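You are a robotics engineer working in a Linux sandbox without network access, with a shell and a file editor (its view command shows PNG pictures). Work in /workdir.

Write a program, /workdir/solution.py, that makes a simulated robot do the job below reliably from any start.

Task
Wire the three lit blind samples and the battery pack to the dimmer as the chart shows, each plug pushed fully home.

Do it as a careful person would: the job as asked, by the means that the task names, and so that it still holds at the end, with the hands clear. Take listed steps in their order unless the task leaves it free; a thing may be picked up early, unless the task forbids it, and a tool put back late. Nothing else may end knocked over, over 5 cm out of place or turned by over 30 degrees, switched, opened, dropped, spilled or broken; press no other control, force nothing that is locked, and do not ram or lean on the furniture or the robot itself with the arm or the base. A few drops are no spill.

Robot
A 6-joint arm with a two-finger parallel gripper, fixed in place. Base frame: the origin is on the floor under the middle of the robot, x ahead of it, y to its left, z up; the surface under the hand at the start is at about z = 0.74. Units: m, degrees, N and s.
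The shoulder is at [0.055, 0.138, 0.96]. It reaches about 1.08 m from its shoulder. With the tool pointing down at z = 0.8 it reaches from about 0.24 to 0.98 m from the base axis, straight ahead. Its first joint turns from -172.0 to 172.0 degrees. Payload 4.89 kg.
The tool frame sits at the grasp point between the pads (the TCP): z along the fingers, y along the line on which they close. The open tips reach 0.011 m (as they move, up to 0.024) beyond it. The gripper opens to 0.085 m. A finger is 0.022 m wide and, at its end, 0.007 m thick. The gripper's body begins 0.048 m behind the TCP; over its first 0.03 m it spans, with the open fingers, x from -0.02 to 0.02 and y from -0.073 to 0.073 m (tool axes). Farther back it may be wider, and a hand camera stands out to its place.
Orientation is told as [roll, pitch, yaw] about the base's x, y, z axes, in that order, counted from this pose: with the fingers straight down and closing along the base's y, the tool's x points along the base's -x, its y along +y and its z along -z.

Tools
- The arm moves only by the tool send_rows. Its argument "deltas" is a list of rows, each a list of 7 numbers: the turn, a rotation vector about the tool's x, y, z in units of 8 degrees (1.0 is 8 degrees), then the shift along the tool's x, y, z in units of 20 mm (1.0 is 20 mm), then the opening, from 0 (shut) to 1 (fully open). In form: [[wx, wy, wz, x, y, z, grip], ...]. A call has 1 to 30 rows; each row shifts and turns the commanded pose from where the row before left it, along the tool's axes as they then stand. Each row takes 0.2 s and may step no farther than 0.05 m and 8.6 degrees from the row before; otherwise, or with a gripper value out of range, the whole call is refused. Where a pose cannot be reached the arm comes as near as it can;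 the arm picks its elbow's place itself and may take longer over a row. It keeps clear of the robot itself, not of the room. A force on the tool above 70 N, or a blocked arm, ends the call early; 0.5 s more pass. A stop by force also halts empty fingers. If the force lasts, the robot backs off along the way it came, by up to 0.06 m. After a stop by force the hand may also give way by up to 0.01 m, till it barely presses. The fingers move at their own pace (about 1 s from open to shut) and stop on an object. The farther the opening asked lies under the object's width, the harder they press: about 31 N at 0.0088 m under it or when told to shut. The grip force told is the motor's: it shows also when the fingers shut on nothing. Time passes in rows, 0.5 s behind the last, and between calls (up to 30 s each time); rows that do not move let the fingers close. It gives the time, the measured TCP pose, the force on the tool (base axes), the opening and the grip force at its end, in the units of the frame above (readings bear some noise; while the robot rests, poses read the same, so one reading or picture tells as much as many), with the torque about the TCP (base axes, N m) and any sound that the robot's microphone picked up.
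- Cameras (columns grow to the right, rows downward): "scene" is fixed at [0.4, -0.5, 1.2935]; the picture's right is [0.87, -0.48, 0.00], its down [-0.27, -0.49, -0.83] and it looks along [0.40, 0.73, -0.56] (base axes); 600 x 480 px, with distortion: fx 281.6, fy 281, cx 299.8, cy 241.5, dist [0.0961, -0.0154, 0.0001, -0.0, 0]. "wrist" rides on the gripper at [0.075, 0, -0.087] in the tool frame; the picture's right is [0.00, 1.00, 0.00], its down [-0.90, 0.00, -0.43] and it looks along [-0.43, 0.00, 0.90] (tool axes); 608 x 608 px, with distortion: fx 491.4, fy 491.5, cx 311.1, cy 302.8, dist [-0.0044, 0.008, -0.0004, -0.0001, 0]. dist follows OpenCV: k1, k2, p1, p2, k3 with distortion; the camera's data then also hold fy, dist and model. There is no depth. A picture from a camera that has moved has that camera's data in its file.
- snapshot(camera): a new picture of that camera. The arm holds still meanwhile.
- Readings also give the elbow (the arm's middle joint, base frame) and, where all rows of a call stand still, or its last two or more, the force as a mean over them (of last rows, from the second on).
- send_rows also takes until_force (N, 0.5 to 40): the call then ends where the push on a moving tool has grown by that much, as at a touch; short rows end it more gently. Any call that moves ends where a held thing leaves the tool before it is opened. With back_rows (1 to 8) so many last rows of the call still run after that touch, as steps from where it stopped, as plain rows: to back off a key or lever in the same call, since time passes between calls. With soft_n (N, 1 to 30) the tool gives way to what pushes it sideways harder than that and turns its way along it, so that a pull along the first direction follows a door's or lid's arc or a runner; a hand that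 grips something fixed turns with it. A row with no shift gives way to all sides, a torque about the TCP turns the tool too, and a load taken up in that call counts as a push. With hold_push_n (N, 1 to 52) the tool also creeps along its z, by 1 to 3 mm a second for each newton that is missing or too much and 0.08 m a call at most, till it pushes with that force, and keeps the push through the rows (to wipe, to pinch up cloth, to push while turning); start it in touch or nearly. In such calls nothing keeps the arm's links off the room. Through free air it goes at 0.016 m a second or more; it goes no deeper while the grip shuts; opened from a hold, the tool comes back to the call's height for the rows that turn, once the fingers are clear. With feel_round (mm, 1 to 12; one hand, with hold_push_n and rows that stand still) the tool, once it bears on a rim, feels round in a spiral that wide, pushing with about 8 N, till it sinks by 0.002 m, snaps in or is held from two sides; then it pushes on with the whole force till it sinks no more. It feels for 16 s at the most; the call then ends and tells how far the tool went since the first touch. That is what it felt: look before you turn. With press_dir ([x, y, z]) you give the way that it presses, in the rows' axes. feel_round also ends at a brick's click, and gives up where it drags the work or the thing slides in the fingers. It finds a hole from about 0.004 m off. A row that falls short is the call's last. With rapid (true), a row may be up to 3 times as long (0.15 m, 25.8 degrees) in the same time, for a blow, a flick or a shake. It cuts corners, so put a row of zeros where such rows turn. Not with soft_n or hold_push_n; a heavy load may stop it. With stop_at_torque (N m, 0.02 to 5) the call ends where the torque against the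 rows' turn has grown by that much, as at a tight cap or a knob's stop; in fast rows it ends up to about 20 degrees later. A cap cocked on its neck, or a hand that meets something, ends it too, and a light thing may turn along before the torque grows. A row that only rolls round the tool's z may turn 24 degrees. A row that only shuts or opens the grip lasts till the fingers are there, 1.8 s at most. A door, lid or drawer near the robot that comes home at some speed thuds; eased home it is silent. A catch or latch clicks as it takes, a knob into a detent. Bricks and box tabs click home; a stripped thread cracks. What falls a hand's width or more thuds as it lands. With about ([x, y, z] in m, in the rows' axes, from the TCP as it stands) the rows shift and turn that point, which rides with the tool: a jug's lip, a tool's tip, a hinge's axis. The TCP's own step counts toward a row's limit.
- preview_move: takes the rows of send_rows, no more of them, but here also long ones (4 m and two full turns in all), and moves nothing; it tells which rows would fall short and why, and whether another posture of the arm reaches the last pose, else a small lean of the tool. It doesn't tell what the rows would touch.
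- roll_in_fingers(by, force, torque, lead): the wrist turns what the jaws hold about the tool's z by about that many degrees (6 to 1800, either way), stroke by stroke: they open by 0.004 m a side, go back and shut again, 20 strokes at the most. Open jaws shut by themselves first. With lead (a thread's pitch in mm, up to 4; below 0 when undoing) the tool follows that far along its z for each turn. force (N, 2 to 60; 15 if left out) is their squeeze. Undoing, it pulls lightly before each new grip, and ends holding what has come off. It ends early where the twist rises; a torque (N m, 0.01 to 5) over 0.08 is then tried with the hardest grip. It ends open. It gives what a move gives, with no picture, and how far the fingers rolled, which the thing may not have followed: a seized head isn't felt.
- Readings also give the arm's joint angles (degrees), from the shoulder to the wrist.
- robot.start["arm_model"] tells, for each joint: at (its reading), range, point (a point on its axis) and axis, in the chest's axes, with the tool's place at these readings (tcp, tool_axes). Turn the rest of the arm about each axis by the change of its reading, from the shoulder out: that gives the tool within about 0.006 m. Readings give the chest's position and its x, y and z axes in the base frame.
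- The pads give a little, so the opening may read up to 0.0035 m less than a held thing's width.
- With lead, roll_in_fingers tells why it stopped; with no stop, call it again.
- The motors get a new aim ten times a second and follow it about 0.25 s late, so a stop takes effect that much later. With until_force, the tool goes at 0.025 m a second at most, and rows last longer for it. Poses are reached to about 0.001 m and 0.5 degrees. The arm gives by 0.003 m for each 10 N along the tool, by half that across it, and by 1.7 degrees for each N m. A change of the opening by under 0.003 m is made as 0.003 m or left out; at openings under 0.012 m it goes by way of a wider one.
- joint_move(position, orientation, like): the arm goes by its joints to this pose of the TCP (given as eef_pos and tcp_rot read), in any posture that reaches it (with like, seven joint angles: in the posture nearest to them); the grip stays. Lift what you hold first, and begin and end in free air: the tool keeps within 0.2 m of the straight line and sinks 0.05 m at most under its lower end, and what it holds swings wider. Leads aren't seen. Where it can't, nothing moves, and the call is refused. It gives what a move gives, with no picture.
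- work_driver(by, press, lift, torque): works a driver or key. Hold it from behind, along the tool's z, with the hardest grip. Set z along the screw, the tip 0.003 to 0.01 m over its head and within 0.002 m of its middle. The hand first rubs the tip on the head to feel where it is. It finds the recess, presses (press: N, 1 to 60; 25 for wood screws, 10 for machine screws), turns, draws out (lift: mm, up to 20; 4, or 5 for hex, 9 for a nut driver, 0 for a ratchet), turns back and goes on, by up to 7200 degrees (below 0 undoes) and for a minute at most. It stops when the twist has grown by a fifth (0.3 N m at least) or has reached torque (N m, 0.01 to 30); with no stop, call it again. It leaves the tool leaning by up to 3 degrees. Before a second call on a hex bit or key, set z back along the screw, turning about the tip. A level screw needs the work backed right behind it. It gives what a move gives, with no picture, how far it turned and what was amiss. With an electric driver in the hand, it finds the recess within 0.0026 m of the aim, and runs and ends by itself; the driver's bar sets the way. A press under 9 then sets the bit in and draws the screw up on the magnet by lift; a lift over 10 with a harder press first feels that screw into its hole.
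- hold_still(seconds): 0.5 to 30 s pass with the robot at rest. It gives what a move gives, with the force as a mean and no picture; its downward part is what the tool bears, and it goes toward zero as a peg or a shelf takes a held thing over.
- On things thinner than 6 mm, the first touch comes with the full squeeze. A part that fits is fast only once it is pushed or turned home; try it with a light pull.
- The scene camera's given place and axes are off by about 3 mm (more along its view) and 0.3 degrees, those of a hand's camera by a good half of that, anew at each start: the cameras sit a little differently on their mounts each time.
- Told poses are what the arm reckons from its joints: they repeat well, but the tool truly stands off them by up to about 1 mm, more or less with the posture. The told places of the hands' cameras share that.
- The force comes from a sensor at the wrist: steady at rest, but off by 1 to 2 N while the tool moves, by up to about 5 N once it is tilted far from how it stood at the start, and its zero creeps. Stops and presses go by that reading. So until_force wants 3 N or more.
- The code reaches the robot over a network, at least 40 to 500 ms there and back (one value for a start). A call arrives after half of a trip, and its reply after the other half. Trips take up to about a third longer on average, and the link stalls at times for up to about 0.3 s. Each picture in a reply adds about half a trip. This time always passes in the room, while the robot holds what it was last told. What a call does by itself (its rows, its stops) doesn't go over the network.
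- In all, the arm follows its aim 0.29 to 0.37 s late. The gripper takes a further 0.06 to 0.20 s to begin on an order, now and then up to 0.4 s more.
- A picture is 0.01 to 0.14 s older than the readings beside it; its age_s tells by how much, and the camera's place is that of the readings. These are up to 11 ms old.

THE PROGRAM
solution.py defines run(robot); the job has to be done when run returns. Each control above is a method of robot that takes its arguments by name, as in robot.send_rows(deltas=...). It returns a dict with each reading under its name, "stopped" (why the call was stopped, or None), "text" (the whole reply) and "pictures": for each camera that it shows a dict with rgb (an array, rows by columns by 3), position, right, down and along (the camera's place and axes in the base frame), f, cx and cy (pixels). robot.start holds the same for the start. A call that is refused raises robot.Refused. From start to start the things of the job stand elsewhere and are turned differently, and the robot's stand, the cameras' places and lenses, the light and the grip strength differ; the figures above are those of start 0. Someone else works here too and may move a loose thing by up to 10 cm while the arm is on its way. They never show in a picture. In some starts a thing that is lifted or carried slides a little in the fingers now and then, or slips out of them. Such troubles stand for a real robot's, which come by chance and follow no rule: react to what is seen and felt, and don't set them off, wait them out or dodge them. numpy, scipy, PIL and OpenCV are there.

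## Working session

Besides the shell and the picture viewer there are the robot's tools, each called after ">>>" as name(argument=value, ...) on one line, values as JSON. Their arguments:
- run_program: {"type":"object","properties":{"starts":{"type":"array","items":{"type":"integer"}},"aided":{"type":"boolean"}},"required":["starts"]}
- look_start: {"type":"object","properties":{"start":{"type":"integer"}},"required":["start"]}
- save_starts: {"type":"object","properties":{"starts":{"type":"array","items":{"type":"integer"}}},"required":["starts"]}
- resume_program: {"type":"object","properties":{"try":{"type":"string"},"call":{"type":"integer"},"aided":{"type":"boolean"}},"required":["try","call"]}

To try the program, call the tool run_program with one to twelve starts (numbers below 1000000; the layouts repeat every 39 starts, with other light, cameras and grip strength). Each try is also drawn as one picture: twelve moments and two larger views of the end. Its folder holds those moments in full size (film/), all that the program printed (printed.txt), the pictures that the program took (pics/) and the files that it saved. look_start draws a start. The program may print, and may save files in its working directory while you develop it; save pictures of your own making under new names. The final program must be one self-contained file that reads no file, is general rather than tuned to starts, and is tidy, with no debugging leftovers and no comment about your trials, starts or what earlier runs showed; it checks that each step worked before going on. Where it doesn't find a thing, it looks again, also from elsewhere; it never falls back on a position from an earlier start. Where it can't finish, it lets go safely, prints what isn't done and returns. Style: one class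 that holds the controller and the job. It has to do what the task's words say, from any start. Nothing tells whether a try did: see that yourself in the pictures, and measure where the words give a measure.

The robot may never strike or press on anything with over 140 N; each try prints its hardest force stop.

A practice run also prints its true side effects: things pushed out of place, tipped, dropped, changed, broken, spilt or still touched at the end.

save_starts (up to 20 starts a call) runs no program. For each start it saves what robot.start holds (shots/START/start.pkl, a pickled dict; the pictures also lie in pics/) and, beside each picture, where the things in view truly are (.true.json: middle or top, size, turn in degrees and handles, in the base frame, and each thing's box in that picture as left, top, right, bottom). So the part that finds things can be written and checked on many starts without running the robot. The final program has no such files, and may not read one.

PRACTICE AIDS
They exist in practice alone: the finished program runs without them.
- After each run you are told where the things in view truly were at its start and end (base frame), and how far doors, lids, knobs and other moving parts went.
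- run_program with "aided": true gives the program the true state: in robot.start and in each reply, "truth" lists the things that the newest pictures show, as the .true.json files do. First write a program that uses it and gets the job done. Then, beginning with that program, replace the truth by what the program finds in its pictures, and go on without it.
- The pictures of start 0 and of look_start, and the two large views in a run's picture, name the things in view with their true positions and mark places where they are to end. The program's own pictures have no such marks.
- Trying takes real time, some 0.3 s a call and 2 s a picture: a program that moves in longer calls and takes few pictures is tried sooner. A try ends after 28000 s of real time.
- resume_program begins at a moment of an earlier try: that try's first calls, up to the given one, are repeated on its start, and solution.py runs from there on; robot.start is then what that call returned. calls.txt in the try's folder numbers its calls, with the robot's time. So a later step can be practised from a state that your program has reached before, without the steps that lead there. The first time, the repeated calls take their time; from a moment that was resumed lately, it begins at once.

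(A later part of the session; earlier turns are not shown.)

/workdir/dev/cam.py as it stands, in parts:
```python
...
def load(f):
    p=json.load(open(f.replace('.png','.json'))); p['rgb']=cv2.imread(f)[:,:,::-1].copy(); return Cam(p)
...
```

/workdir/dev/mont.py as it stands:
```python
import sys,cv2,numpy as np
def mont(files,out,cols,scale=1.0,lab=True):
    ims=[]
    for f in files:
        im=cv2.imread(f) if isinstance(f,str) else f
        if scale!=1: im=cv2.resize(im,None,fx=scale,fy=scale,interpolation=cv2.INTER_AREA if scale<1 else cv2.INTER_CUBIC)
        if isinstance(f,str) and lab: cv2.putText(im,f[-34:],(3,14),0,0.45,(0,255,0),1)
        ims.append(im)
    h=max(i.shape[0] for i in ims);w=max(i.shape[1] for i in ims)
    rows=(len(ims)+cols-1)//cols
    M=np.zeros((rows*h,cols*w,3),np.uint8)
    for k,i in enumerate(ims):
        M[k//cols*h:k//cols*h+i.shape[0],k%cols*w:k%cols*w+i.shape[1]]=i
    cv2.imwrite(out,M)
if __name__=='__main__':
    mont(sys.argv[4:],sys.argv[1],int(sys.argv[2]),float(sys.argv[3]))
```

View /workdir/dev/a.png

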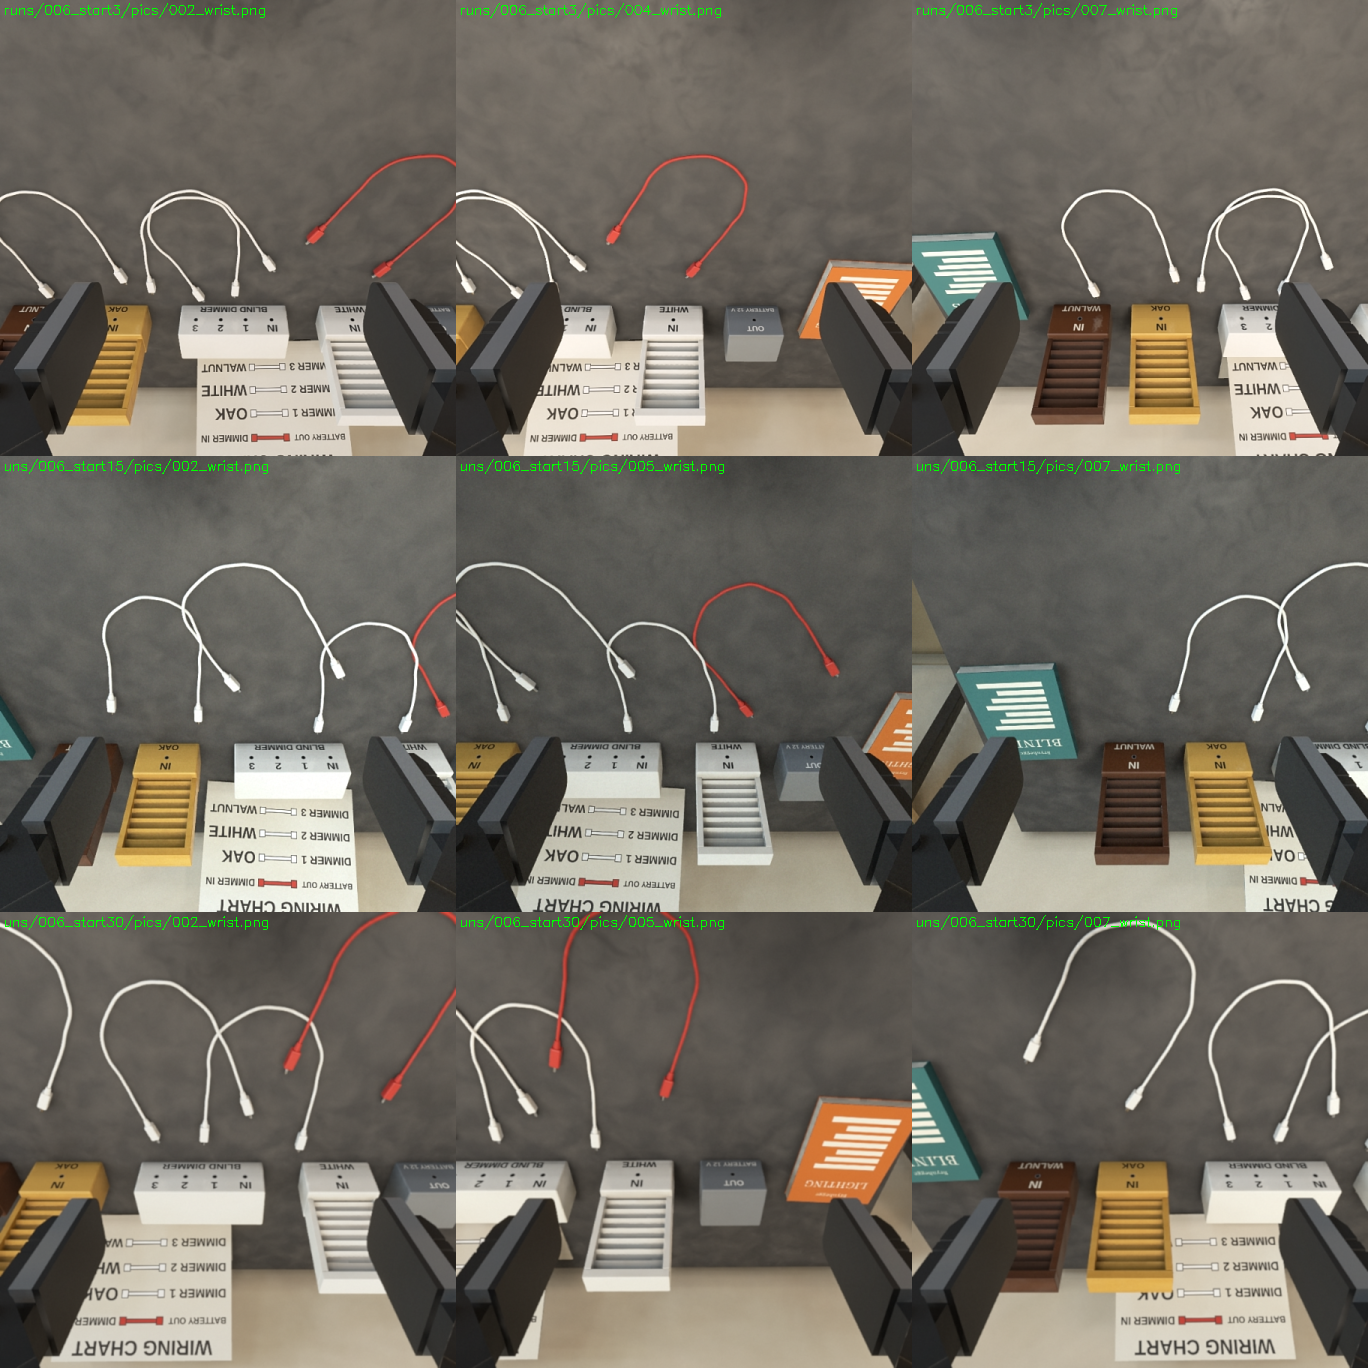

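```bash
cd /workdir; cat > dev/p1.py <<'E'
"""Wires three blind samples and a battery pack to a dimmer, as the chart behind them shows."""
import itertools
from types import SimpleNamespace as Record

import cv2
import numpy as np
from scipy import ndimage
from scipy.optimize import least_squares
from scipy.spatial.transform import Rotation

UP = np.array([0.0, 0.0, 1.0])
TABLE = 0.74                 # height of the table top; every grip feels for it anew
SOCKET_HEIGHT = 0.035        # rough height of the sockets over the table, for the first search
HOLE_RADIUS = 0.0034


# ---------------------------------------------------------------- geometry and cameras

def unit(v):
    return v / np.linalg.norm(v, axis=-1, keepdims=True)


def heading(yaw):
    """Level unit vector(s) of a yaw in radians."""
    return np.stack([np.cos(yaw), np.sin(yaw), np.zeros_like(yaw)], -1)


def wrap(angle):
    return (angle + np.pi) % (2 * np.pi) - np.pi


def tool_axes(yaw, lean):
    """The tool's axes with the fingers leaning from straight down towards the heading yaw."""
    return Rotation.from_euler("yz", [-lean, yaw]).as_matrix() @ np.diag([-1.0, 1.0, -1.0])


def make_view(picture):
    u, _, v = np.linalg.svd(np.array([picture["right"], picture["down"], picture["along"]], float).T)
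    lens = np.array([[picture["f"], 0, picture["cx"]], [0, picture.get("fy", picture["f"]), picture["cy"]], [0, 0, 1]])
    return Record(origin=np.array(picture["position"], float), axes=u @ v, lens=lens,
                  dist=np.array(picture.get("dist", np.zeros(5)), float), rgb=picture["rgb"].astype(np.float32))


def corrected(view, mount):
    """The view with the camera shifted by mount[:3] and turned by mount[3:] in its own axes."""
    return Record(**{**vars(view), "origin": view.origin + view.axes @ mount[:3],
                     "axes": view.axes @ Rotation.from_rotvec(mount[3:]).as_matrix()})


def project(view, points):
    local = (points - view.origin) @ view.axes
    depth = np.maximum(local[..., 2], 1e-3)
    x, y = np.clip(local[..., 0] / depth, -1.5, 1.5), np.clip(local[..., 1] / depth, -1.5, 1.5)
    k1, k2, p1, p2, k3 = view.dist
    r = x * x + y * y
    gain = 1 + r * (k1 + r * (k2 + r * k3))
    u = x * gain + 2 * p1 * x * y + p2 * (r + 2 * x * x)
    v = y * gain + p1 * (r + 2 * y * y) + 2 * p2 * x * y
    return np.stack([u * view.lens[0, 0] + view.lens[0, 2], v * view.lens[1, 1] + view.lens[1, 2]], -1)


def cast(view, pixels, point, normal):
    """Where the rays of pixels meet the plane through point."""
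    flat = cv2.undistortPoints(np.array(pixels, float).reshape(-1, 1, 2), view.lens, view.dist).reshape(-1, 2)
    rays = (np.c_[flat, np.ones(len(flat))] @ view.axes.T).reshape(np.shape(pixels)[:-1] + (3,))
    return view.origin + rays * ((point - view.origin) @ normal / (rays @ normal))[..., None]


def read(image, pixels, outside=0.0):
    """Interpolated values of an image at an array of pixels of any shape."""
    flat = np.asarray(pixels, np.float32).reshape(-1, 2)
    padded = np.concatenate([flat, np.zeros((-len(flat) % 512, 2), np.float32)]).reshape(-1, 512, 2)
    values = cv2.remap(image, padded, None, cv2.INTER_LINEAR, borderValue=(outside,) * 3)
    return values.reshape((-1,) + image.shape[2:])[:len(flat)].reshape(np.shape(pixels)[:-1] + image.shape[2:])


def face_grid(centre, inward, across, high, step):
    """Points on an upright face, laid out as its reader sees it; across and high are (from, to)."""
    right, up = np.meshgrid(np.arange(*across, step), np.arange(*high, step)[::-1])
    return centre + right[..., None] * np.cross(inward, UP) + up[..., None] * UP


def peaks(score, spacing, least):
    rows, cols = np.nonzero((score >= ndimage.maximum_filter(score, spacing)) & (score > least))
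    order = np.argsort(-score[rows, cols])
    return rows[order], cols[order]


# ---------------------------------------------------------------- sockets

def dark_spots(view, points, inward):
    """How much darker each point of an upright face is than a ring round it, and the ring's shade."""
    grey = cv2.GaussianBlur(view.rgb.mean(2), (0, 0), 0.6)
    centre = project(view, points)
    right = project(view, points + 0.007 * np.cross(inward, UP)) - centre
    up = project(view, points + 0.007 * UP) - centre
    ring = np.array([read(grey, centre + np.cos(a) * right + np.sin(a) * up) for a in np.arange(12) * np.pi / 6])
    return (ring.min(0) - read(grey, centre)) / (ring.mean(0) + 5), ring.mean(0)


def find_dimmer(view, inward):
    """Four evenly spaced holes in a level row on a bright face, left to right, or None."""
    pixels = np.stack(np.meshgrid(np.arange(view.rgb.shape[1]), np.arange(view.rgb.shape[0])), -1)
    points = cast(view, pixels, (TABLE + SOCKET_HEIGHT) * UP, UP)
    score, shade = dark_spots(view, points, inward)
    score[(shade < 1.15 * np.median(view.rgb.mean(2))) | ((points - view.origin) @ inward < 0.05)] = 0
    rows, cols = (index[:60] for index in peaks(score, 5, 0.07))
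    spots, best = points[rows, cols], (0.0, None)
    for left, right in itertools.permutations(spots, 2):
        span = np.linalg.norm(right - left)
        if 0.1 < span < 0.18 and (right - left) @ np.cross(inward, UP) > 0.7 * span:
            apart = np.linalg.norm(np.linspace(left, right, 4)[:, None] - spots, axis=2)
            found = apart.argmin(1)
            merit = score[rows[found], cols[found]].sum()
            if apart.min(1).max() < 0.003 and merit > best[0]:
                best = (merit, spots[found])
    return best[1]


def find_hole(view, guess, inward, reach):
    """The pixel of the round hole's middle within reach of guess, or None."""
    grey = np.log(view.rgb.mean(2) + 15)
    around = np.arange(24) * np.pi / 12
    spokes = np.cos(around)[:, None] * np.cross(inward, UP) + np.sin(around)[:, None] * UP
    offsets = np.arange(0.4, 1.9, 0.1)[:, None, None] * HOLE_RADIUS * spokes
    for step, half in ((0.0005, reach), (0.0001, 0.0007)):
        points = face_grid(guess, inward, (-half, half + step / 2), (-half, half + step / 2), step).reshape(-1, 3)
        shades = read(grey, project(view, points[:, None, None] + offsets), np.nan)
        even = shades.mean(2).var(1)
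        uneven = shades.var(2).mean(1)
        best = np.argmax(np.nan_to_num(even - uneven, nan=-9.0))
        guess = points[best]
    return project(view, guess) if even[best] > 0.002 and even[best] > 3 * uneven[best] else None


def triangulate(sightings, guess):
    """The point that fits a list of (view, pixel) best, and its worst miss in pixels."""
    fit = least_squares(lambda p: np.concatenate([project(v, p) - px for v, px in sightings]), guess, x_scale=1e-3)
    return fit.x, np.abs(fit.fun).max()


def fit_mount(sightings, guesses):
    """The error of the camera's mount and the points, from a list of (view, point's index, pixel)."""
    def misses(x):
        points = x[6:].reshape(-1, 3)
        seen = [(project(corrected(view, x[:6]), points[i]) - pixel) / 0.5 for view, i, pixel in sightings]
        return np.concatenate(seen + [x[:3] / 0.002, x[3:6] / 0.004])
    fit = least_squares(misses, np.r_[np.zeros(6), np.ravel(guesses)], loss="soft_l1", f_scale=2.0, x_scale=1e-3)
    return fit.x[:6], fit.x[6:].reshape(-1, 3), 0.5 * np.median(np.abs(fit.fun[:-6]))

E
cat > dev/t3.py <<'E'
import sys,glob,pickle,time;sys.path.insert(0,'dev')
from p1 import *
np.set_printoptions(precision=4,suppress=True,linewidth=150)
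for f in sorted(glob.glob('runs/006*/log.pkl')):
    log=pickle.load(open(f,'rb'));out=[]
    t=time.time()
    for r in log:
        d=find_dimmer(make_view(r['pictures']['wrist']),np.array([1.,0,0]))
        out.append(None if d is None else (d.mean(0)[:2].round(3).tolist(),round(float(d[0,1]-d[3,1]),3)))
    print(f[9:16],out,round(time.time()-t,1))
E
python3 dev/t3.py
```

```text
start1/ [([0.743, 0.147], 0.139), ([0.741, 0.148], 0.138), ([0.742, 0.151], 0.138), ([0.741, 0.145], 0.139)] 0.6
start11 [([0.897, 0.149], 0.14), ([0.896, 0.149], 0.14), None, None] 0.6
start14 [([0.796, 0.096], 0.14), ([0.795, 0.096], 0.14), None, None] 0.6
start15 [None, ([0.846, 0.249], 0.139), None, None] 0.5
start19 [([0.869, 0.036], 0.104), ([0.893, 0.05], 0.14), None, ([0.895, 0.049], 0.141)] 0.6
start2/ [([0.799, 0.101], 0.141), ([0.799, 0.1], 0.14), None, ([0.797, 0.101], 0.14)] 0.5
start24 [([0.799, 0.248], 0.139), ([0.801, 0.248], 0.141), ([0.801, 0.248], 0.137), None] 0.5
start3/ [None, ([0.899, 0.15], 0.142), None, None] 0.5
start30 [None, ([0.751, 0.099], 0.141), None, ([0.75, 0.1], 0.14)] 0.5
start37 [None, ([0.895, 0.105], 0.139), None, None] 0.5
start5/ [None, ([0.853, 0.198], 0.142), None, None] 0.5
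start7/ [None, ([0.897, 0.199], 0.141), ([1.073, 0.209], 0.106), None] 0.5
```

```bash
cd /workdir; df -h . | tail -1; python3 - <<'E'
s=open('dev/p1.py').read()
s=s.replace('''            merit = score[rows[found], cols[found]].sum()
            if apart.min(1).max() < 0.003 and merit > best[0]:
                best = (merit, spots[found])
''','''            merit = score[rows[found], cols[found]].sum()
            if apart.min(1).max() < 0.003 and merit > best[0]:
                between = np.linspace(left, right, 16)[np.isin(np.arange(16) % 5, (2, 3))]
                if read(view.rgb, project(view, between)).mean(1).min() > 0.8 * shade[rows[found], cols[found]].min():
                    best = (merit, spots[found])
''')
a=s.index('def find_hole(');b=s.index('def triangulate')
s=s[:a]+'''def hole_scores(view, points, inward):
    """For points of an upright face: how strong a pattern of rings of a hole's size lies round each, less
    all that isn't round. A hole may look lighter than its face as well as darker."""
    around = np.arange(20) * np.pi / 10
    spokes = np.cos(around)[:, None] * np.cross(inward, UP) + np.sin(around)[:, None] * UP
    offsets = np.arange(0.4, 1.9, 0.125)[:, None, None] * HOLE_RADIUS * spokes
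    shades = read(np.log(view.rgb.mean(2) + 15), project(view, points[..., None, None, :] + offsets), np.nan)
    return np.nan_to_num(shades.mean(-1).var(-1) - 2 * shades.var(-1).mean(-1), nan=-1.0)


def find_hole(view, guess, inward, reach):
    """The pixel of the middle of the hole that lies within reach of guess, or None."""
    for step, half in ((0.0005, reach), (0.0001, 0.0006)):
        points = face_grid(guess, inward, (-half, half + step / 2), (-half, half + step / 2), step).reshape(-1, 3)
        scores = hole_scores(view, points, inward)
        guess = points[scores.argmax()]
    return project(view, guess) if scores.max() > 0.002 else None


'''+s[b:]
open('dev/p1.py','w').write(s)
E
cat > dev/c1.py <<'E'

# ---------------------------------------------------------------- the controller and the job

class BlindWiring:
    """Finds the sockets, reads the chart and plugs the leads in, one plug at a time."""

    def __init__(self, robot):
        self.robot = robot
        self.state = robot.start
        self.aim = self.pose()                  # the commanded pose, which the rows count from
        self.opening = OPEN
        self.heard = ""
        view = make_view(robot.start["pictures"]["wrist"])
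        self.camera_at = (view.origin - self.aim[0]) @ self.aim[1]
        self.camera_along = view.axes[:, 2] @ self.aim[1]
        self.mount = np.zeros(6)
        joints = np.array(robot.start["arm_model"]["point"]) + robot.start["chest position"]
        self.shoulder = np.r_[joints[0, :2], joints[1, 2]]
        self.table = TABLE
        self.facing = 0.0                       # the yaw in which plugs go into the sockets
        self.centre = None                      # the middle of the dimmer's sockets

    @property
    def inward(self):
        return heading(self.facing)

    @property
    def right(self):
        return np.cross(self.inward, UP)

    # ---- moving

    def pose(self):
        turn = Rotation.from_euler("xyz", self.state["tcp_rot"], degrees=True).as_matrix()
        return np.array(self.state["eef_pos"], float), turn @ tool_axes(0.0, 0.0)

    def force(self):
        return np.array(self.state["wrist_force"], float)

    def reachable(self, place, axes):
        """Whether the arm gets to this pose with its elbow still bent."""
        wrist = place - WRIST_BACK * axes[:, 2] - self.shoulder
        radius = np.hypot(*wrist[:2])
        if radius < 0.28:
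            return False
        side = heading(np.arctan2(wrist[1], wrist[0]) - np.arcsin(WRIST_ASIDE / radius) + np.pi / 2)
        forearm_end = wrist - WRIST_ASIDE * side - WRIST_LINK * unit(np.cross(axes[:, 2], side))
        return np.linalg.norm(forearm_end) < ARM_LENGTH

    def send(self, rows, **options):
        self.state = self.robot.send_rows(deltas=np.array(rows, float).tolist(), **options)
        self.heard += " ".join(line for line in self.state["text"].splitlines() if line.startswith("heard"))
        return not self.state["stopped"]

    def move(self, place, axes=None, step=0.045, settle=1, free=True, **options):
        """Goes in a straight line. True unless the move was stopped or, in free air, fell short."""
        start, start_axes = self.aim
        axes = start_axes if axes is None else axes
        shift, turn = place - start, Rotation.from_matrix(start_axes.T @ axes).as_rotvec()
        count = int(np.ceil(max(np.linalg.norm(shift) / step, np.degrees(np.linalg.norm(turn)) / 8, 1e-6)))
        grip = self.opening / OPEN
        rows = [[*np.degrees(turn) / count / 8,
                 *shift @ start_axes @ Rotation.from_rotvec(turn * k / count).as_matrix() / count / 0.02, grip]
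                for k in range(count)] + [[0] * 6 + [grip]] * settle
        whole = all(self.send(rows[k:k + 30], **options) for k in range(0, len(rows), 30))
        reached, reached_axes = self.pose()
        if not whole or (free and np.linalg.norm(reached - place) > 0.004):
            self.aim = (reached, reached_axes)
            return False
        if free:
            slip = Rotation.from_matrix(axes.T @ reached_axes).as_rotvec()
            place, axes = place + 0.3 * (reached - place), axes @ Rotation.from_rotvec(0.3 * slip).as_matrix()
        self.aim = (place, axes)
        return True

    def set_fingers(self, opening):
        self.opening = opening
        self.send([[0] * 6 + [opening / OPEN]])

    # ---- looking

    def look(self):
        return corrected(make_view(self.robot.snapshot(camera="wrist")["pictures"]["wrist"]), self.mount)

    def look_at(self, target, distance, lean, yaw=0.0):
        """A picture with target in its middle; the hand leans farther where the arm is too short for it."""
        for more in range(0, 50, 5):
            axes = tool_axes(self.facing + np.radians(yaw), np.radians(lean + more))
            place = target - axes @ (self.camera_at + distance * self.camera_along)
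            if self.reachable(place, axes):
                self.move(place, axes)
                break
        return self.look()

    # ---- the devices and the chart

    def locate_dimmer(self):
        """Finds the dimmer's sockets, and from several sights of them how the camera sits on the hand."""
        self.move(np.r_[self.aim[0][:2], max(self.aim[0][2], TABLE + 0.36)])
        for ahead, aside in ((0.42, 0.15), (0.42, 0.0), (0.42, 0.3), (0.55, 0.15), (0.45, -0.15), (0.42, 0.45),
                             (0.55, -0.05), (0.55, 0.3), (0.42, -0.3)):
            self.move(np.array([ahead, aside, TABLE + 0.38]), tool_axes(0.0, np.radians(15)))
            holes = find_dimmer(self.look(), self.inward)
            if holes is not None:
                holes = find_dimmer(self.look_at(holes.mean(0), 0.36, 25), self.inward)
            if holes is None:
                continue
            sightings = []
            for distance, lean, yaw in ((0.3, 25, 0), (0.22, 10, 0), (0.23, 15, 35), (0.2, 45, 30), (0.3, 50, 0),
                                        (0.2, 45, -30), (0.23, 15, -35), (0.17, 20, 0)):
                view = self.look_at(holes.mean(0), distance, lean, yaw)
                pixels = [find_hole(view, hole, self.inward, 0.008) for hole in holes]
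                sightings += [(view, i, pixel) for i, pixel in enumerate(pixels) if pixel is not None]
            if np.bincount([i for _, i, _ in sightings], minlength=4).min() < 4:
                continue
            mount, holes, miss = fit_mount(sightings, holes)
            if miss < 1.0:
                self.mount, self.centre = mount, holes.mean(0)
                self.facing = np.arctan2(holes[3, 0] - holes[0, 0], holes[0, 1] - holes[3, 1])
                return list(holes), self.look()
        raise RuntimeError("the dimmer wasn't found")

    def measure_socket(self, guess):
        """A socket's place from close sights of it, and the last of those views; None if there is none."""
        sightings = []
        for aside, distance, lean in ((-0.04, 0.17, 20), (0.04, 0.17, 20), (0.0, 0.2, 35), (0.03, 0.22, 12)):
            view = self.look_at(guess + aside * self.right, distance, lean)
            pixel = find_hole(view, guess, self.inward, 0.01)
            if pixel is not None:
                sightings.append((view, pixel))
                if len(sightings) > 1:
                    place, miss = triangulate(sightings, guess)
                    if miss < 2.0 and np.linalg.norm(place - guess) < 0.02:
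                        return place, view
        return None

    def locate_devices(self):
        """The single sockets of the four other devices in the dimmer's row, each with a view of it."""
        found = []
        for aside, distance, lean in ((-0.3, 0.36, 25), (0.3, 0.36, 25), (0.38, 0.27, 35), (0.2, 0.27, 35),
                                      (-0.2, 0.27, 35), (-0.38, 0.27, 35), (-0.52, 0.36, 25), (0.52, 0.36, 25)):
            view = self.look_at(self.centre + aside * self.right, distance, lean)
            strip = face_grid(self.centre, self.inward, (aside - 0.19, aside + 0.19), (-0.007, 0.007), 0.001)
            for guess in strip[peaks(hole_scores(view, strip, self.inward), 21, 0.001)][:4]:
                known = [self.centre] + [place for place, _ in found]
                if (np.linalg.norm(known - guess, axis=1) > [0.1] + [0.04] * len(found)).all():
                    found += filter(None, [self.measure_socket(guess)])
                if len(found) == 4:
                    return found
        raise RuntimeError("only %d of the four other devices were found" % len(found))
E
cat > dev/hook.py <<'E'


# ==== DEV
import pickle,sys,time as _t
class Dev(BlindWiring):
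    def __init__(s,robot):
        s.rec=[]; s.out=open('log.txt','w'); s.n=0
        super().__init__(robot)
    def say(s,*a):
        print('%.1f'%s.state['clock'],*a,file=s.out,flush=True)
    def send(s,rows,**o):
        r=super().send(rows,**o); st=s.state
        s.say('send',sys._getframe(1).f_code.co_name if sys._getframe(1).f_code.co_name!='<genexpr>' else sys._getframe(3).f_code.co_name,len(rows),o or '',st['eef_pos'],st['tcp_rot'],'F',st['wrist_force'],'gap',st['finger_gap'],st['gripper_force'],(st['stopped'] or '')[:70],[l for l in st['text'].splitlines() if l.startswith('heard')] or '')
        return r
    def look(s):
        r=s.robot.snapshot(camera='wrist'); p=r['pictures']['wrist']
        f=sys._getframe(1); names=[]
        while f and len(names)<4: names.append(f.f_code.co_name); f=f.f_back
        q={k:v for k,v in p.items() if k!='rgb'}; q['png']=cv2.imencode('.png',p['rgb'][:,:,::-1])[1]
        s.rec.append(dict(pic=q,by=names,mount=s.mount.copy(),truth=r.get('truth'),pose=s.pose(),gap=s.state['finger_gap'],clock=s.state['clock']))
        s.say('look',len(s.rec)-1,names[:2])
        v=corrected(make_view(p),s.mount); v.n=len(s.rec)-1
        return v
    def dump(s,**k):
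        pickle.dump(dict(rec=s.rec,centre=s.centre,facing=s.facing,mount=s.mount,table=s.table,**k),open('rec.pkl','wb'))
E
sed -i 's/^HOLE_RADIUS = 0.0034/HOLE_RADIUS = 0.0034\nOPEN = 0.085\nWRIST_BACK, WRIST_LINK, WRIST_ASIDE, ARM_LENGTH = 0.242, 0.1, 0.134, 0.808/' dev/p1.py
cat dev/p1.py dev/c1.py dev/hook.py > solution.py; cat >> solution.py <<'E'
def run(robot):
    np.set_printoptions(precision=4,suppress=True,linewidth=150)
    d=Dev(robot); k={}
    try:
        holes,v=d.locate_dimmer(); print(d.mount*1000,np.degrees(d.facing).round(2),d.centre,np.diff(np.array(holes)[:,1]))
        k['holes']=holes;k['dv']=v.n
        dev=d.locate_devices(); print(np.array([p-d.centre for p,_ in dev]).ravel()*1000//0.1/10, len(d.rec))
        k['dev']=[(p,v.n) for p,v in dev]
        for a,dist,lean in ((0,0.4,45),(0.06,0.33,45),(-0.06,0.33,45)):
            d.look_at(d.centre+0.1*d.inward+0.11*UP+a*d.right,dist,lean)
        for a in (-0.3,0,0.3):
            d.look_at(d.centre*[1,1,0]+TABLE*UP-0.075*d.inward+a*d.right,0.46,-5)
    finally: d.dump(**k)
E
```

```text
/dev/vda        252G  1.7G   80G   2% /
```

>>> run_program(starts=[0,3,7,15,30], aided=true)

```text
start 0: the program ran to its end; ended at 56 s after 54 calls; force stops 0; side effects: none; picture: runs/007_start0/film.png
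truly, at the start (base frame, m): red lead middle [0.556, 0.536, 0.743]; red plug middle [0.694, 0.583, 0.746], turned -102.0 degrees; red plug middle [0.662, 0.437, 0.746], turned -102.0 degrees; white lead middle [0.573, 0.318, 0.743]; white plug middle [0.708, 0.373, 0.746], turned -100.0 degrees; white plug middle [0.683, 0.22, 0.746], turned -98.0 degrees; white lead middle [0.57, 0.17, 0.744]; white plug middle [0.681, 0.267, 0.746], turned -85.0 degrees; white plug middle [0.705, 0.109, 0.746], turned -80.0 degrees; white lead middle [0.512, -0.127, 0.743]; white plug middle [0.611, -0.02, 0.746], turned -74.0 degrees; white plug middle [0.653, -0.164, 0.746], turned -74.0 degrees
truly, at the end (base frame, m): red lead middle [0.556, 0.536, 0.743]; red plug middle [0.694, 0.583, 0.746], turned -102.0 degrees; red plug middle [0.662, 0.437, 0.746], turned -102.0 degrees; white lead middle [0.573, 0.318, 0.743]; white plug middle [0.708, 0.373, 0.746], turned -100.0 degrees; white plug middle [0.683, 0.22, 0.746], turned -98.0 degrees; white lead middle [0.57, 0.17, 0.744]; white plug middle [0.681, 0.267, 0.746], turned -85.0 degrees; white plug middle [0.705, 0.109, 0.746], turned -80.0 degrees; white lead middle [0.512, -0.127, 0.743]; white plug middle [0.611, -0.02, 0.746], turned -74.0 degrees; white plug middle [0.653, -0.164, 0.746], turned -74.0 degrees; teal catalogue middle [0.674, -0.355, 0.749], turned -87.0 degrees
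[ 1.0153 -1.5878 -1.1065  2.1313  1.0618 -0.0048] 0.06 [0.7485 0.1991 0.775 ] [-0.0479 -0.0459 -0.0459]
[   0.4  220.4   -0.3    0.   370.4    0.     0.3 -219.6   -0.2    0.5 -369.5   -0.6] 21

start 3: the program ran to its end; ended at 63 s after 54 calls; force stops 0; side effects: none; picture: runs/007_start3/film.png
truly, at the start (base frame, m): red lead middle [0.648, 0.409, 0.743]; red plug middle [0.793, 0.406, 0.746], turned -122.0 degrees; red plug middle [0.713, 0.279, 0.746], turned -122.0 degrees; white lead middle [0.71, 0.086, 0.743]; white plug middle [0.778, 0.21, 0.746], turned -61.0 degrees; white plug middle [0.86, 0.085, 0.746], turned -67.0 degrees; white lead middle [0.717, 0.082, 0.744]; white plug middle [0.845, 0.152, 0.746], turned -94.0 degrees; white plug middle [0.836, 0.001, 0.746], turned -89.0 degrees; white lead middle [0.71, -0.155, 0.743]; white plug middle [0.81, -0.048, 0.746], turned -74.0 degrees; white plug middle [0.851, -0.193, 0.746], turned -74.0 degrees
truly, at the end (base frame, m): red lead middle [0.648, 0.409, 0.743]; red plug middle [0.793, 0.406, 0.746], turned -122.0 degrees; red plug middle [0.713, 0.279, 0.746], turned -122.0 degrees; white lead middle [0.71, 0.086, 0.743]; white plug middle [0.778, 0.21, 0.746], turned -61.0 degrees; white plug middle [0.86, 0.085, 0.746], turned -67.0 degrees; white lead middle [0.717, 0.082, 0.744]; white plug middle [0.845, 0.152, 0.746], turned -94.0 degrees; white plug middle [0.836, 0.001, 0.746], turned -89.0 degrees; white lead middle [0.71, -0.155, 0.743]; white plug middle [0.81, -0.048, 0.746], turned -74.0 degrees; white plug middle [0.851, -0.193, 0.746], turned -74.0 degrees; teal catalogue middle [0.824, -0.405, 0.749], turned -87.0 degrees
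[-0.3617 -0.0719  0.6562 -1.56   -0.7459  0.1833] -0.07 [0.8988 0.1495 0.7753] [-0.0481 -0.0461 -0.046 ]
[  -0.2  220.5   -0.1    0.   370.5   -0.2   -0.2 -219.7   -0.3   -0.7 -369.5    0.2] 21

start 7: the program ran to its end; ended at 63 s after 54 calls; force stops 0; side effects: none; picture: runs/007_start7/film.png
truly, at the start (base frame, m): red lead middle [0.623, 0.437, 0.743]; red plug middle [0.763, 0.477, 0.746], turned -105.0 degrees; red plug middle [0.724, 0.332, 0.746], turned -105.0 degrees; white lead middle [0.701, 0.338, 0.744]; white plug middle [0.833, 0.397, 0.746], turned -97.0 degrees; white plug middle [0.816, 0.248, 0.746], turned -97.0 degrees; white lead middle [0.689, 0.133, 0.743]; white plug middle [0.829, 0.173, 0.746], turned -105.0 degrees; white plug middle [0.789, 0.028, 0.746], turned -105.0 degrees; white lead middle [0.717, -0.106, 0.743]; white plug middle [0.844, -0.036, 0.746], turned -92.0 degrees; white plug middle [0.839, -0.186, 0.746], turned -92.0 degrees; teal catalogue middle [0.824, -0.355, 0.749], turned -87.0 degrees
truly, at the end (base frame, m): red lead middle [0.623, 0.437, 0.743]; red plug middle [0.763, 0.477, 0.746], turned -105.0 degrees; red plug middle [0.724, 0.332, 0.746], turned -105.0 degrees; white lead middle [0.701, 0.338, 0.744]; white plug middle [0.833, 0.397, 0.746], turned -97.0 degrees; white plug middle [0.816, 0.248, 0.746], turned -97.0 degrees; white lead middle [0.689, 0.133, 0.743]; white plug middle [0.829, 0.173, 0.746], turned -105.0 degrees; white plug middle [0.789, 0.028, 0.746], turned -105.0 degrees; white lead middle [0.717, -0.106, 0.743]; white plug middle [0.844, -0.036, 0.746], turned -92.0 degrees; white plug middle [0.839, -0.186, 0.746], turned -92.0 degrees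; teal catalogue middle [0.824, -0.355, 0.749], turned -87.0 degrees
[ 0.4838  2.1578 -0.8991  2.5215  2.0595 -1.1677] 0.09 [0.899  0.1996 0.7745] [-0.048 -0.046 -0.046]
[   0.   220.4   -0.1   -0.4  370.2    0.3   -0.7 -219.8    0.4    0.1 -369.6    0. ] 21

start 15: the program ran to its end; ended at 69 s after 54 calls; force stops 0; side effects: none; picture: runs/007_start15/film.png
truly, at the start (base frame, m): red lead middle [0.613, 0.483, 0.743]; red plug middle [0.668, 0.617, 0.746], turned -53.0 degrees; red plug middle [0.758, 0.497, 0.746], turned -53.0 degrees; white lead middle [0.67, 0.356, 0.744]; white plug middle [0.794, 0.446, 0.746], turned -90.0 degrees; white plug middle [0.794, 0.296, 0.746], turned -90.0 degrees; white lead middle [0.577, 0.17, 0.744]; white plug middle [0.672, 0.307, 0.747], turned -60.0 degrees; white plug middle [0.699, 0.146, 0.746], turned -55.0 degrees; white lead middle [0.632, 0.033, 0.744]; white plug middle [0.768, 0.089, 0.746], turned -93.0 degrees; white plug middle [0.745, -0.053, 0.746], turned -100.0 degrees
truly, at the end (base frame, m): red lead middle [0.613, 0.483, 0.743]; white lead middle [0.67, 0.356, 0.744]; white plug middle [0.794, 0.446, 0.746], turned -90.0 degrees; white plug middle [0.794, 0.296, 0.746], turned -90.0 degrees; white lead middle [0.577, 0.17, 0.744]; white plug middle [0.672, 0.307, 0.747], turned -60.0 degrees; white plug middle [0.699, 0.146, 0.746], turned -55.0 degrees; white lead middle [0.632, 0.033, 0.744]; white plug middle [0.768, 0.089, 0.746], turned -93.0 degrees; white plug middle [0.745, -0.053, 0.746], turned -100.0 degrees; teal catalogue middle [0.774, -0.305, 0.749], turned -87.0 degrees
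[-1.179   0.2086 -0.3236 -0.552   0.9872 -0.606 ] -0.02 [0.8485 0.2497 0.7747] [-0.048  -0.0459 -0.0459]
[   0.2  220.5   -0.3    0.2  370.5   -0.1    0.  -219.4   -0.2    0.1 -369.4   -0.2] 21

start 30: the program ran to its end; ended at 64 s after 54 calls; force stops 0; side effects: none; picture: runs/007_start30/film.png
truly, at the start (base frame, m): red lead middle [0.462, 0.337, 0.743]; red plug middle [0.604, 0.37, 0.746], turned -108.0 degrees; red plug middle [0.557, 0.228, 0.747], turned -108.0 degrees; white lead middle [0.566, 0.194, 0.743]; white plug middle [0.698, 0.256, 0.746], turned -96.0 degrees; white plug middle [0.683, 0.107, 0.746], turned -96.0 degrees; white lead middle [0.538, 0.059, 0.744]; white plug middle [0.631, 0.17, 0.746], turned -73.0 degrees; white plug middle [0.68, 0.028, 0.746], turned -71.0 degrees; white lead middle [0.477, -0.117, 0.743]; white plug middle [0.623, -0.116, 0.746], turned -121.0 degrees; white plug middle [0.546, -0.245, 0.746], turned -121.0 degrees
truly, at the end (base frame, m): red lead middle [0.462, 0.337, 0.743]; red plug middle [0.604, 0.37, 0.746], turned -108.0 degrees; red plug middle [0.557, 0.228, 0.747], turned -108.0 degrees; white lead middle [0.566, 0.194, 0.743]; white plug middle [0.698, 0.256, 0.746], turned -96.0 degrees; white plug middle [0.683, 0.107, 0.746], turned -96.0 degrees; white lead middle [0.538, 0.059, 0.744]; white plug middle [0.631, 0.17, 0.746], turned -73.0 degrees; white plug middle [0.68, 0.028, 0.746], turned -71.0 degrees; white lead middle [0.477, -0.117, 0.743]; white plug middle [0.623, -0.116, 0.746], turned -121.0 degrees; white plug middle [0.546, -0.245, 0.746], turned -121.0 degrees; teal catalogue middle [0.674, -0.455, 0.749], turned -87.0 degrees
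[-1.2274 -0.0598  2.987   2.8207  1.9403  1.7599] -0.07 [0.748  0.0995 0.7751] [-0.0482 -0.0462 -0.0461]
[  -0.2  220.5    0.5   -0.3  370.3    0.5   -0.3 -219.5    0.4   -0.8 -369.4    0.4] 21
```

```bash
cd /workdir; cat > dev/rec.py <<'E'
import sys,glob,pickle,time;sys.path.insert(0,'dev')
import numpy as np,cv2
from p1 import make_view,corrected
from mont import mont
np.set_printoptions(precision=4,suppress=True,linewidth=170)
def load(d):
    return pickle.load(open(d+'/rec.pkl','rb'))
def view(R,i):
    r=R['rec'][i];p=dict(r['pic']);p['rgb']=cv2.imdecode(p['png'],1)[:,:,::-1]
    v=corrected(make_view(p),R['mount']);v.truth=r['truth'];v.pose=r['pose'];v.gap=r['gap'];v.n=i
    return v
def bgr(a): return np.ascontiguousarray(np.clip(a,0,255).astype(np.uint8)[:,:,::-1])
E
cat > dev/t4.py <<'E'
import sys;sys.path.insert(0,'dev')
from rec import *
ims=[]
for s in (7,30):
    R=load(f'runs/007_start{s}')
    ims+=[bgr(view(R,i).rgb) for i in range(21,27)]
mont(ims,'dev/a.png',6,0.5)
E
python3 dev/t4.py
```

```text
(no output)
```

View /workdir/dev/a.png

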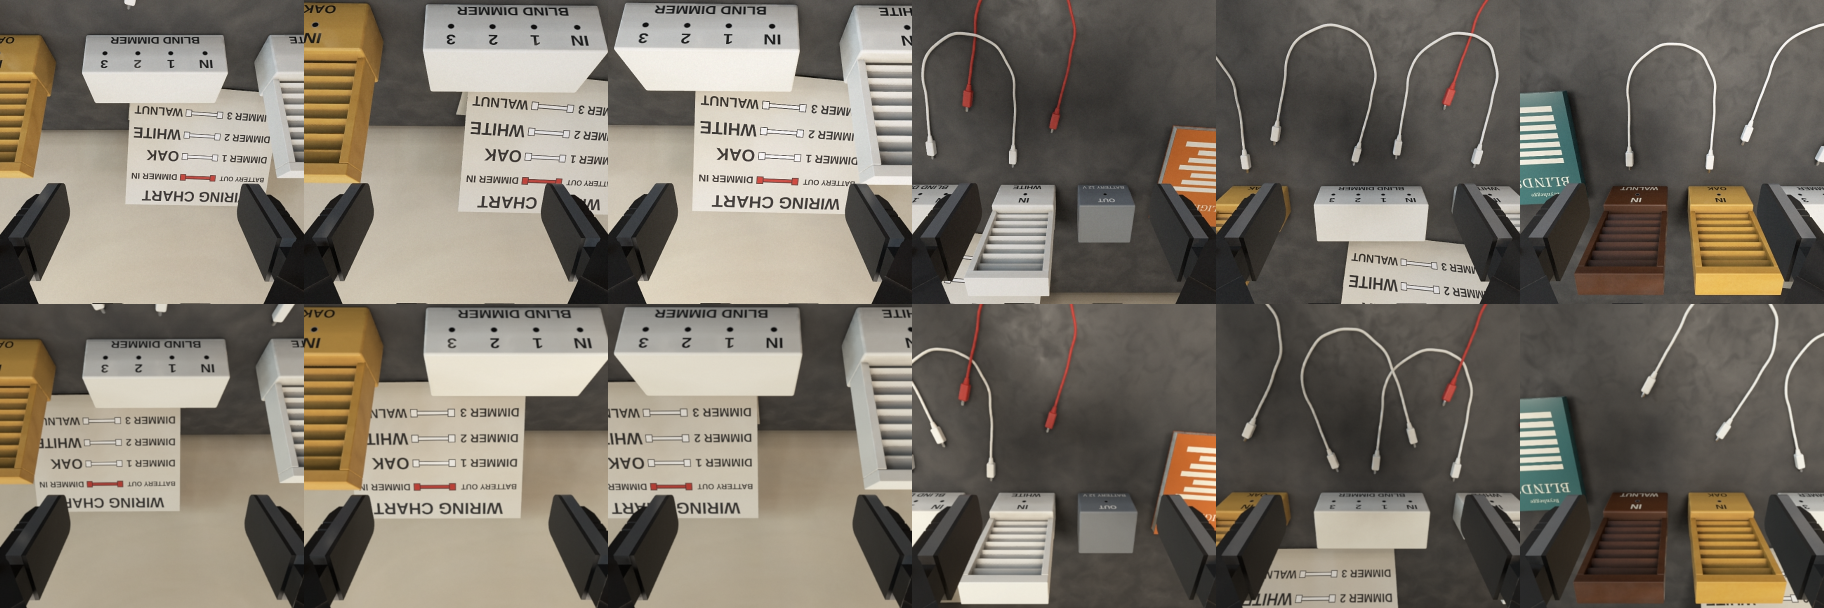

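```bash
cd /workdir; cat > dev/p2.py <<'E'

# ---------------------------------------------------------------- labels and the chart

def label_print(view, socket, inward, across, high):
    """The print in a field of a device's face as a picture of its ink, cut close round it."""
    grey = read(view.rgb, project(view, face_grid(socket, inward, across, high, 0.0003))).mean(2)
    ink = np.abs(grey - np.median(grey))
    ink = np.clip(ink / np.percentile(ink, 98), 0, 1)
    rows, cols = np.nonzero(ndimage.binary_opening(ink > 0.55, iterations=1))
    if not len(rows):
        return ink
    height = np.ptp(rows) + 1
    return ink[rows.min():rows.max() + 1, cols.min():min(cols.max() + 1, cols.min() + int(3.2 * height))]


def print_matches(ink, label, step):
    """How well a label fits at each place of a picture of ink, at the best of several sizes and slopes."""
    best = np.zeros(ink.shape, np.float32)
    for height, slope in itertools.product(0.0105 * 1.08 ** np.arange(10), (-6, -3, 0, 3, 6)):
        scale = height / step / label.shape[0]
        size = np.round(scale * np.array(label.shape[::-1]) + 0.4 * height / step).astype(int)
        middle = (np.array(label.shape[::-1]) - 1) / 2
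        warp = cv2.getRotationMatrix2D(tuple(middle), slope, scale)
        warp[:, 2] += (size - 1) / 2 - middle
        pattern = cv2.warpAffine(cv2.GaussianBlur(label, (0, 0), 0.4 / scale), warp, tuple(size))
        fit = cv2.matchTemplate(ink, cv2.GaussianBlur(pattern, (0, 0), 0.8), cv2.TM_CCOEFF_NORMED)
        part = best[size[1] // 2:, size[0] // 2:][:fit.shape[0], :fit.shape[1]]
        np.maximum(part, fit, out=part)
    return best


def read_chart(view, centre, inward, numbers, names):
    """Finds the devices' names on the chart and the dimmer's number in each name's line.

    Returns {device's index: dimmer socket's index} for the three lines with a white lead, or None."""
    step = 0.0008
    points = face_grid(centre + 0.09 * inward, inward, (-0.26, 0.26), (0.0, 0.22), step)
    points += np.tan(np.radians(18)) * ((points - centre) @ UP)[..., None] * inward
    rgb = read(view.rgb, project(view, points))
    grey = cv2.GaussianBlur(rgb.mean(2), (0, 0), 0.7)
    paper = cv2.morphologyEx(grey, cv2.MORPH_CLOSE, np.ones((13, 13), np.uint8))
    ink = np.clip(1 - grey / (paper + 1), 0, 0.6) + 0.02 * (np.indices(grey.shape).sum(0) % 2).astype(np.float32)
    red = ndimage.binary_opening((rgb[..., 0] > 1.7 * rgb[..., 1:].max(2)) & (rgb[..., 0] > 0.5 * paper), iterations=2)
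    if red.sum() * step ** 2 < 1e-4:
        return None
    red_line = np.abs(np.arange(len(ink)) - np.median(np.nonzero(red)[0])) * step < 0.018
    number_fits = [print_matches(ink, number, step) for number in numbers]
    fits = np.zeros((len(names), len(numbers), 2))
    for i, name in enumerate(names):
        fit = print_matches(ink, name, step) * ~red_line[:, None]
        row, col = np.unravel_index(fit.argmax(), fit.shape)
        left = np.s_[max(row - 18, 0):row + 19, max(col - 190, 0):max(col - 90, 1)]
        fits[i] = [(fit.max(), number_fit[left].max()) for number_fit in number_fits]
    choices = sorted(((fits[devices, sockets].sum(), devices, sockets)
                      for devices in itertools.combinations(range(len(names)), 3)
                      for sockets in itertools.permutations(range(len(numbers)), 3)), reverse=True)
    merit, devices, sockets = choices[0]
    sure = fits[devices, sockets].min() > 0.7 and merit > choices[1][0] + 0.08
    DBG.update(fits=fits, ink=ink, margin=merit-choices[1][0],worst=fits[devices, sockets].min())
    return dict(zip(devices, sockets)) if sure else None

E
cat > dev/t5.py <<'E'
import sys;sys.path.insert(0,'dev')
from rec import *
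DBG={}
exec(open('dev/p1.py').read()+open('dev/p2.py').read())
ims=[]
for s in (0,3,7,15,30):
    R=load(f'runs/007_start{s}');inw=heading(R['facing'])
    numbers=[label_print(view(R,R['dv']),h,inw,(-0.015,0.015),(0.008,0.028)) for h in R['holes']]
    names=[label_print(view(R,i),p,inw,(-0.044,0.044),(-0.031,-0.014)) for p,i in R['dev']]
    for i in (21,22,23):
        t=time.time();r=read_chart(view(R,i),R['centre'],inw,numbers,names)
        print(s,i,r,round(DBG['margin'],2),round(DBG['worst'],2),DBG['fits'][:,0,0].round(2),round(time.time()-t,1))
        if i==21: 
            im=DBG['ink']*400;x=0
            for l in numbers+names:
                l=cv2.resize(l,None,fx=.6,fy=.6);im[:l.shape[0],x:x+l.shape[1]]=l*255;x+=l.shape[1]+5
            ims.append(bgr(np.dstack([im]*3)))
    if s==30: print(DBG['fits'][...,1].round(2))
mont(ims,'dev/a.png',2)
E
python3 dev/t5.py
```

```text
0 21 {0: 2, 2: 1, 3: 3} 0.23 0.88 [0.88 0.63 0.9  0.9 ] 1.1
0 22 {0: 2, 2: 1, 3: 3} 0.21 0.85 [0.86 0.62 0.95 0.85] 1.0
0 23 {0: 2, 2: 1, 3: 3} 0.22 0.84 [0.84 0.63 0.94 0.85] 1.1
3 21 {0: 2, 2: 1, 3: 3} 0.34 0.92 [0.92 0.63 0.92 0.92] 1.1
3 22 {0: 2, 2: 1, 3: 3} 0.29 0.9 [0.9  0.61 0.94 0.92] 1.1
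3 23 {0: 2, 2: 1, 3: 3} 0.27 0.87 [0.87 0.63 0.96 0.89] 1.1
7 21 {0: 2, 2: 1, 3: 3} 0.2 0.85 [0.85 0.69 0.95 0.94] 1.1
7 22 {0: 2, 2: 1, 3: 3} 0.25 0.85 [0.85 0.66 0.96 0.89] 1.2
7 23 {0: 2, 2: 1, 3: 3} 0.19 0.85 [0.85 0.7  0.92 0.94] 1.1
15 21 {0: 2, 2: 1, 3: 3} 0.26 0.84 [0.89 0.62 0.92 0.84] 1.1
15 22 {0: 2, 2: 1, 3: 3} 0.25 0.88 [0.88 0.6  0.9  0.88] 1.1
15 23 {0: 2, 2: 1, 3: 3} 0.26 0.86 [0.87 0.6  0.92 0.86] 1.1
30 21 {0: 2, 2: 1, 3: 3} 0.2 0.85 [0.85 0.67 0.96 0.86] 1.1
30 22 {0: 2, 2: 1, 3: 3} 0.25 0.84 [0.84 0.64 0.93 0.85] 1.1
30 23 None 0.0 0.7 [0.7  0.62 0.85 0.89] 1.1
[[0.7  0.79 0.81 0.96]
 [0.54 0.72 0.56 0.68]
 [0.69 0.98 0.72 0.8 ]
 [0.7  0.79 0.81 0.96]]
```

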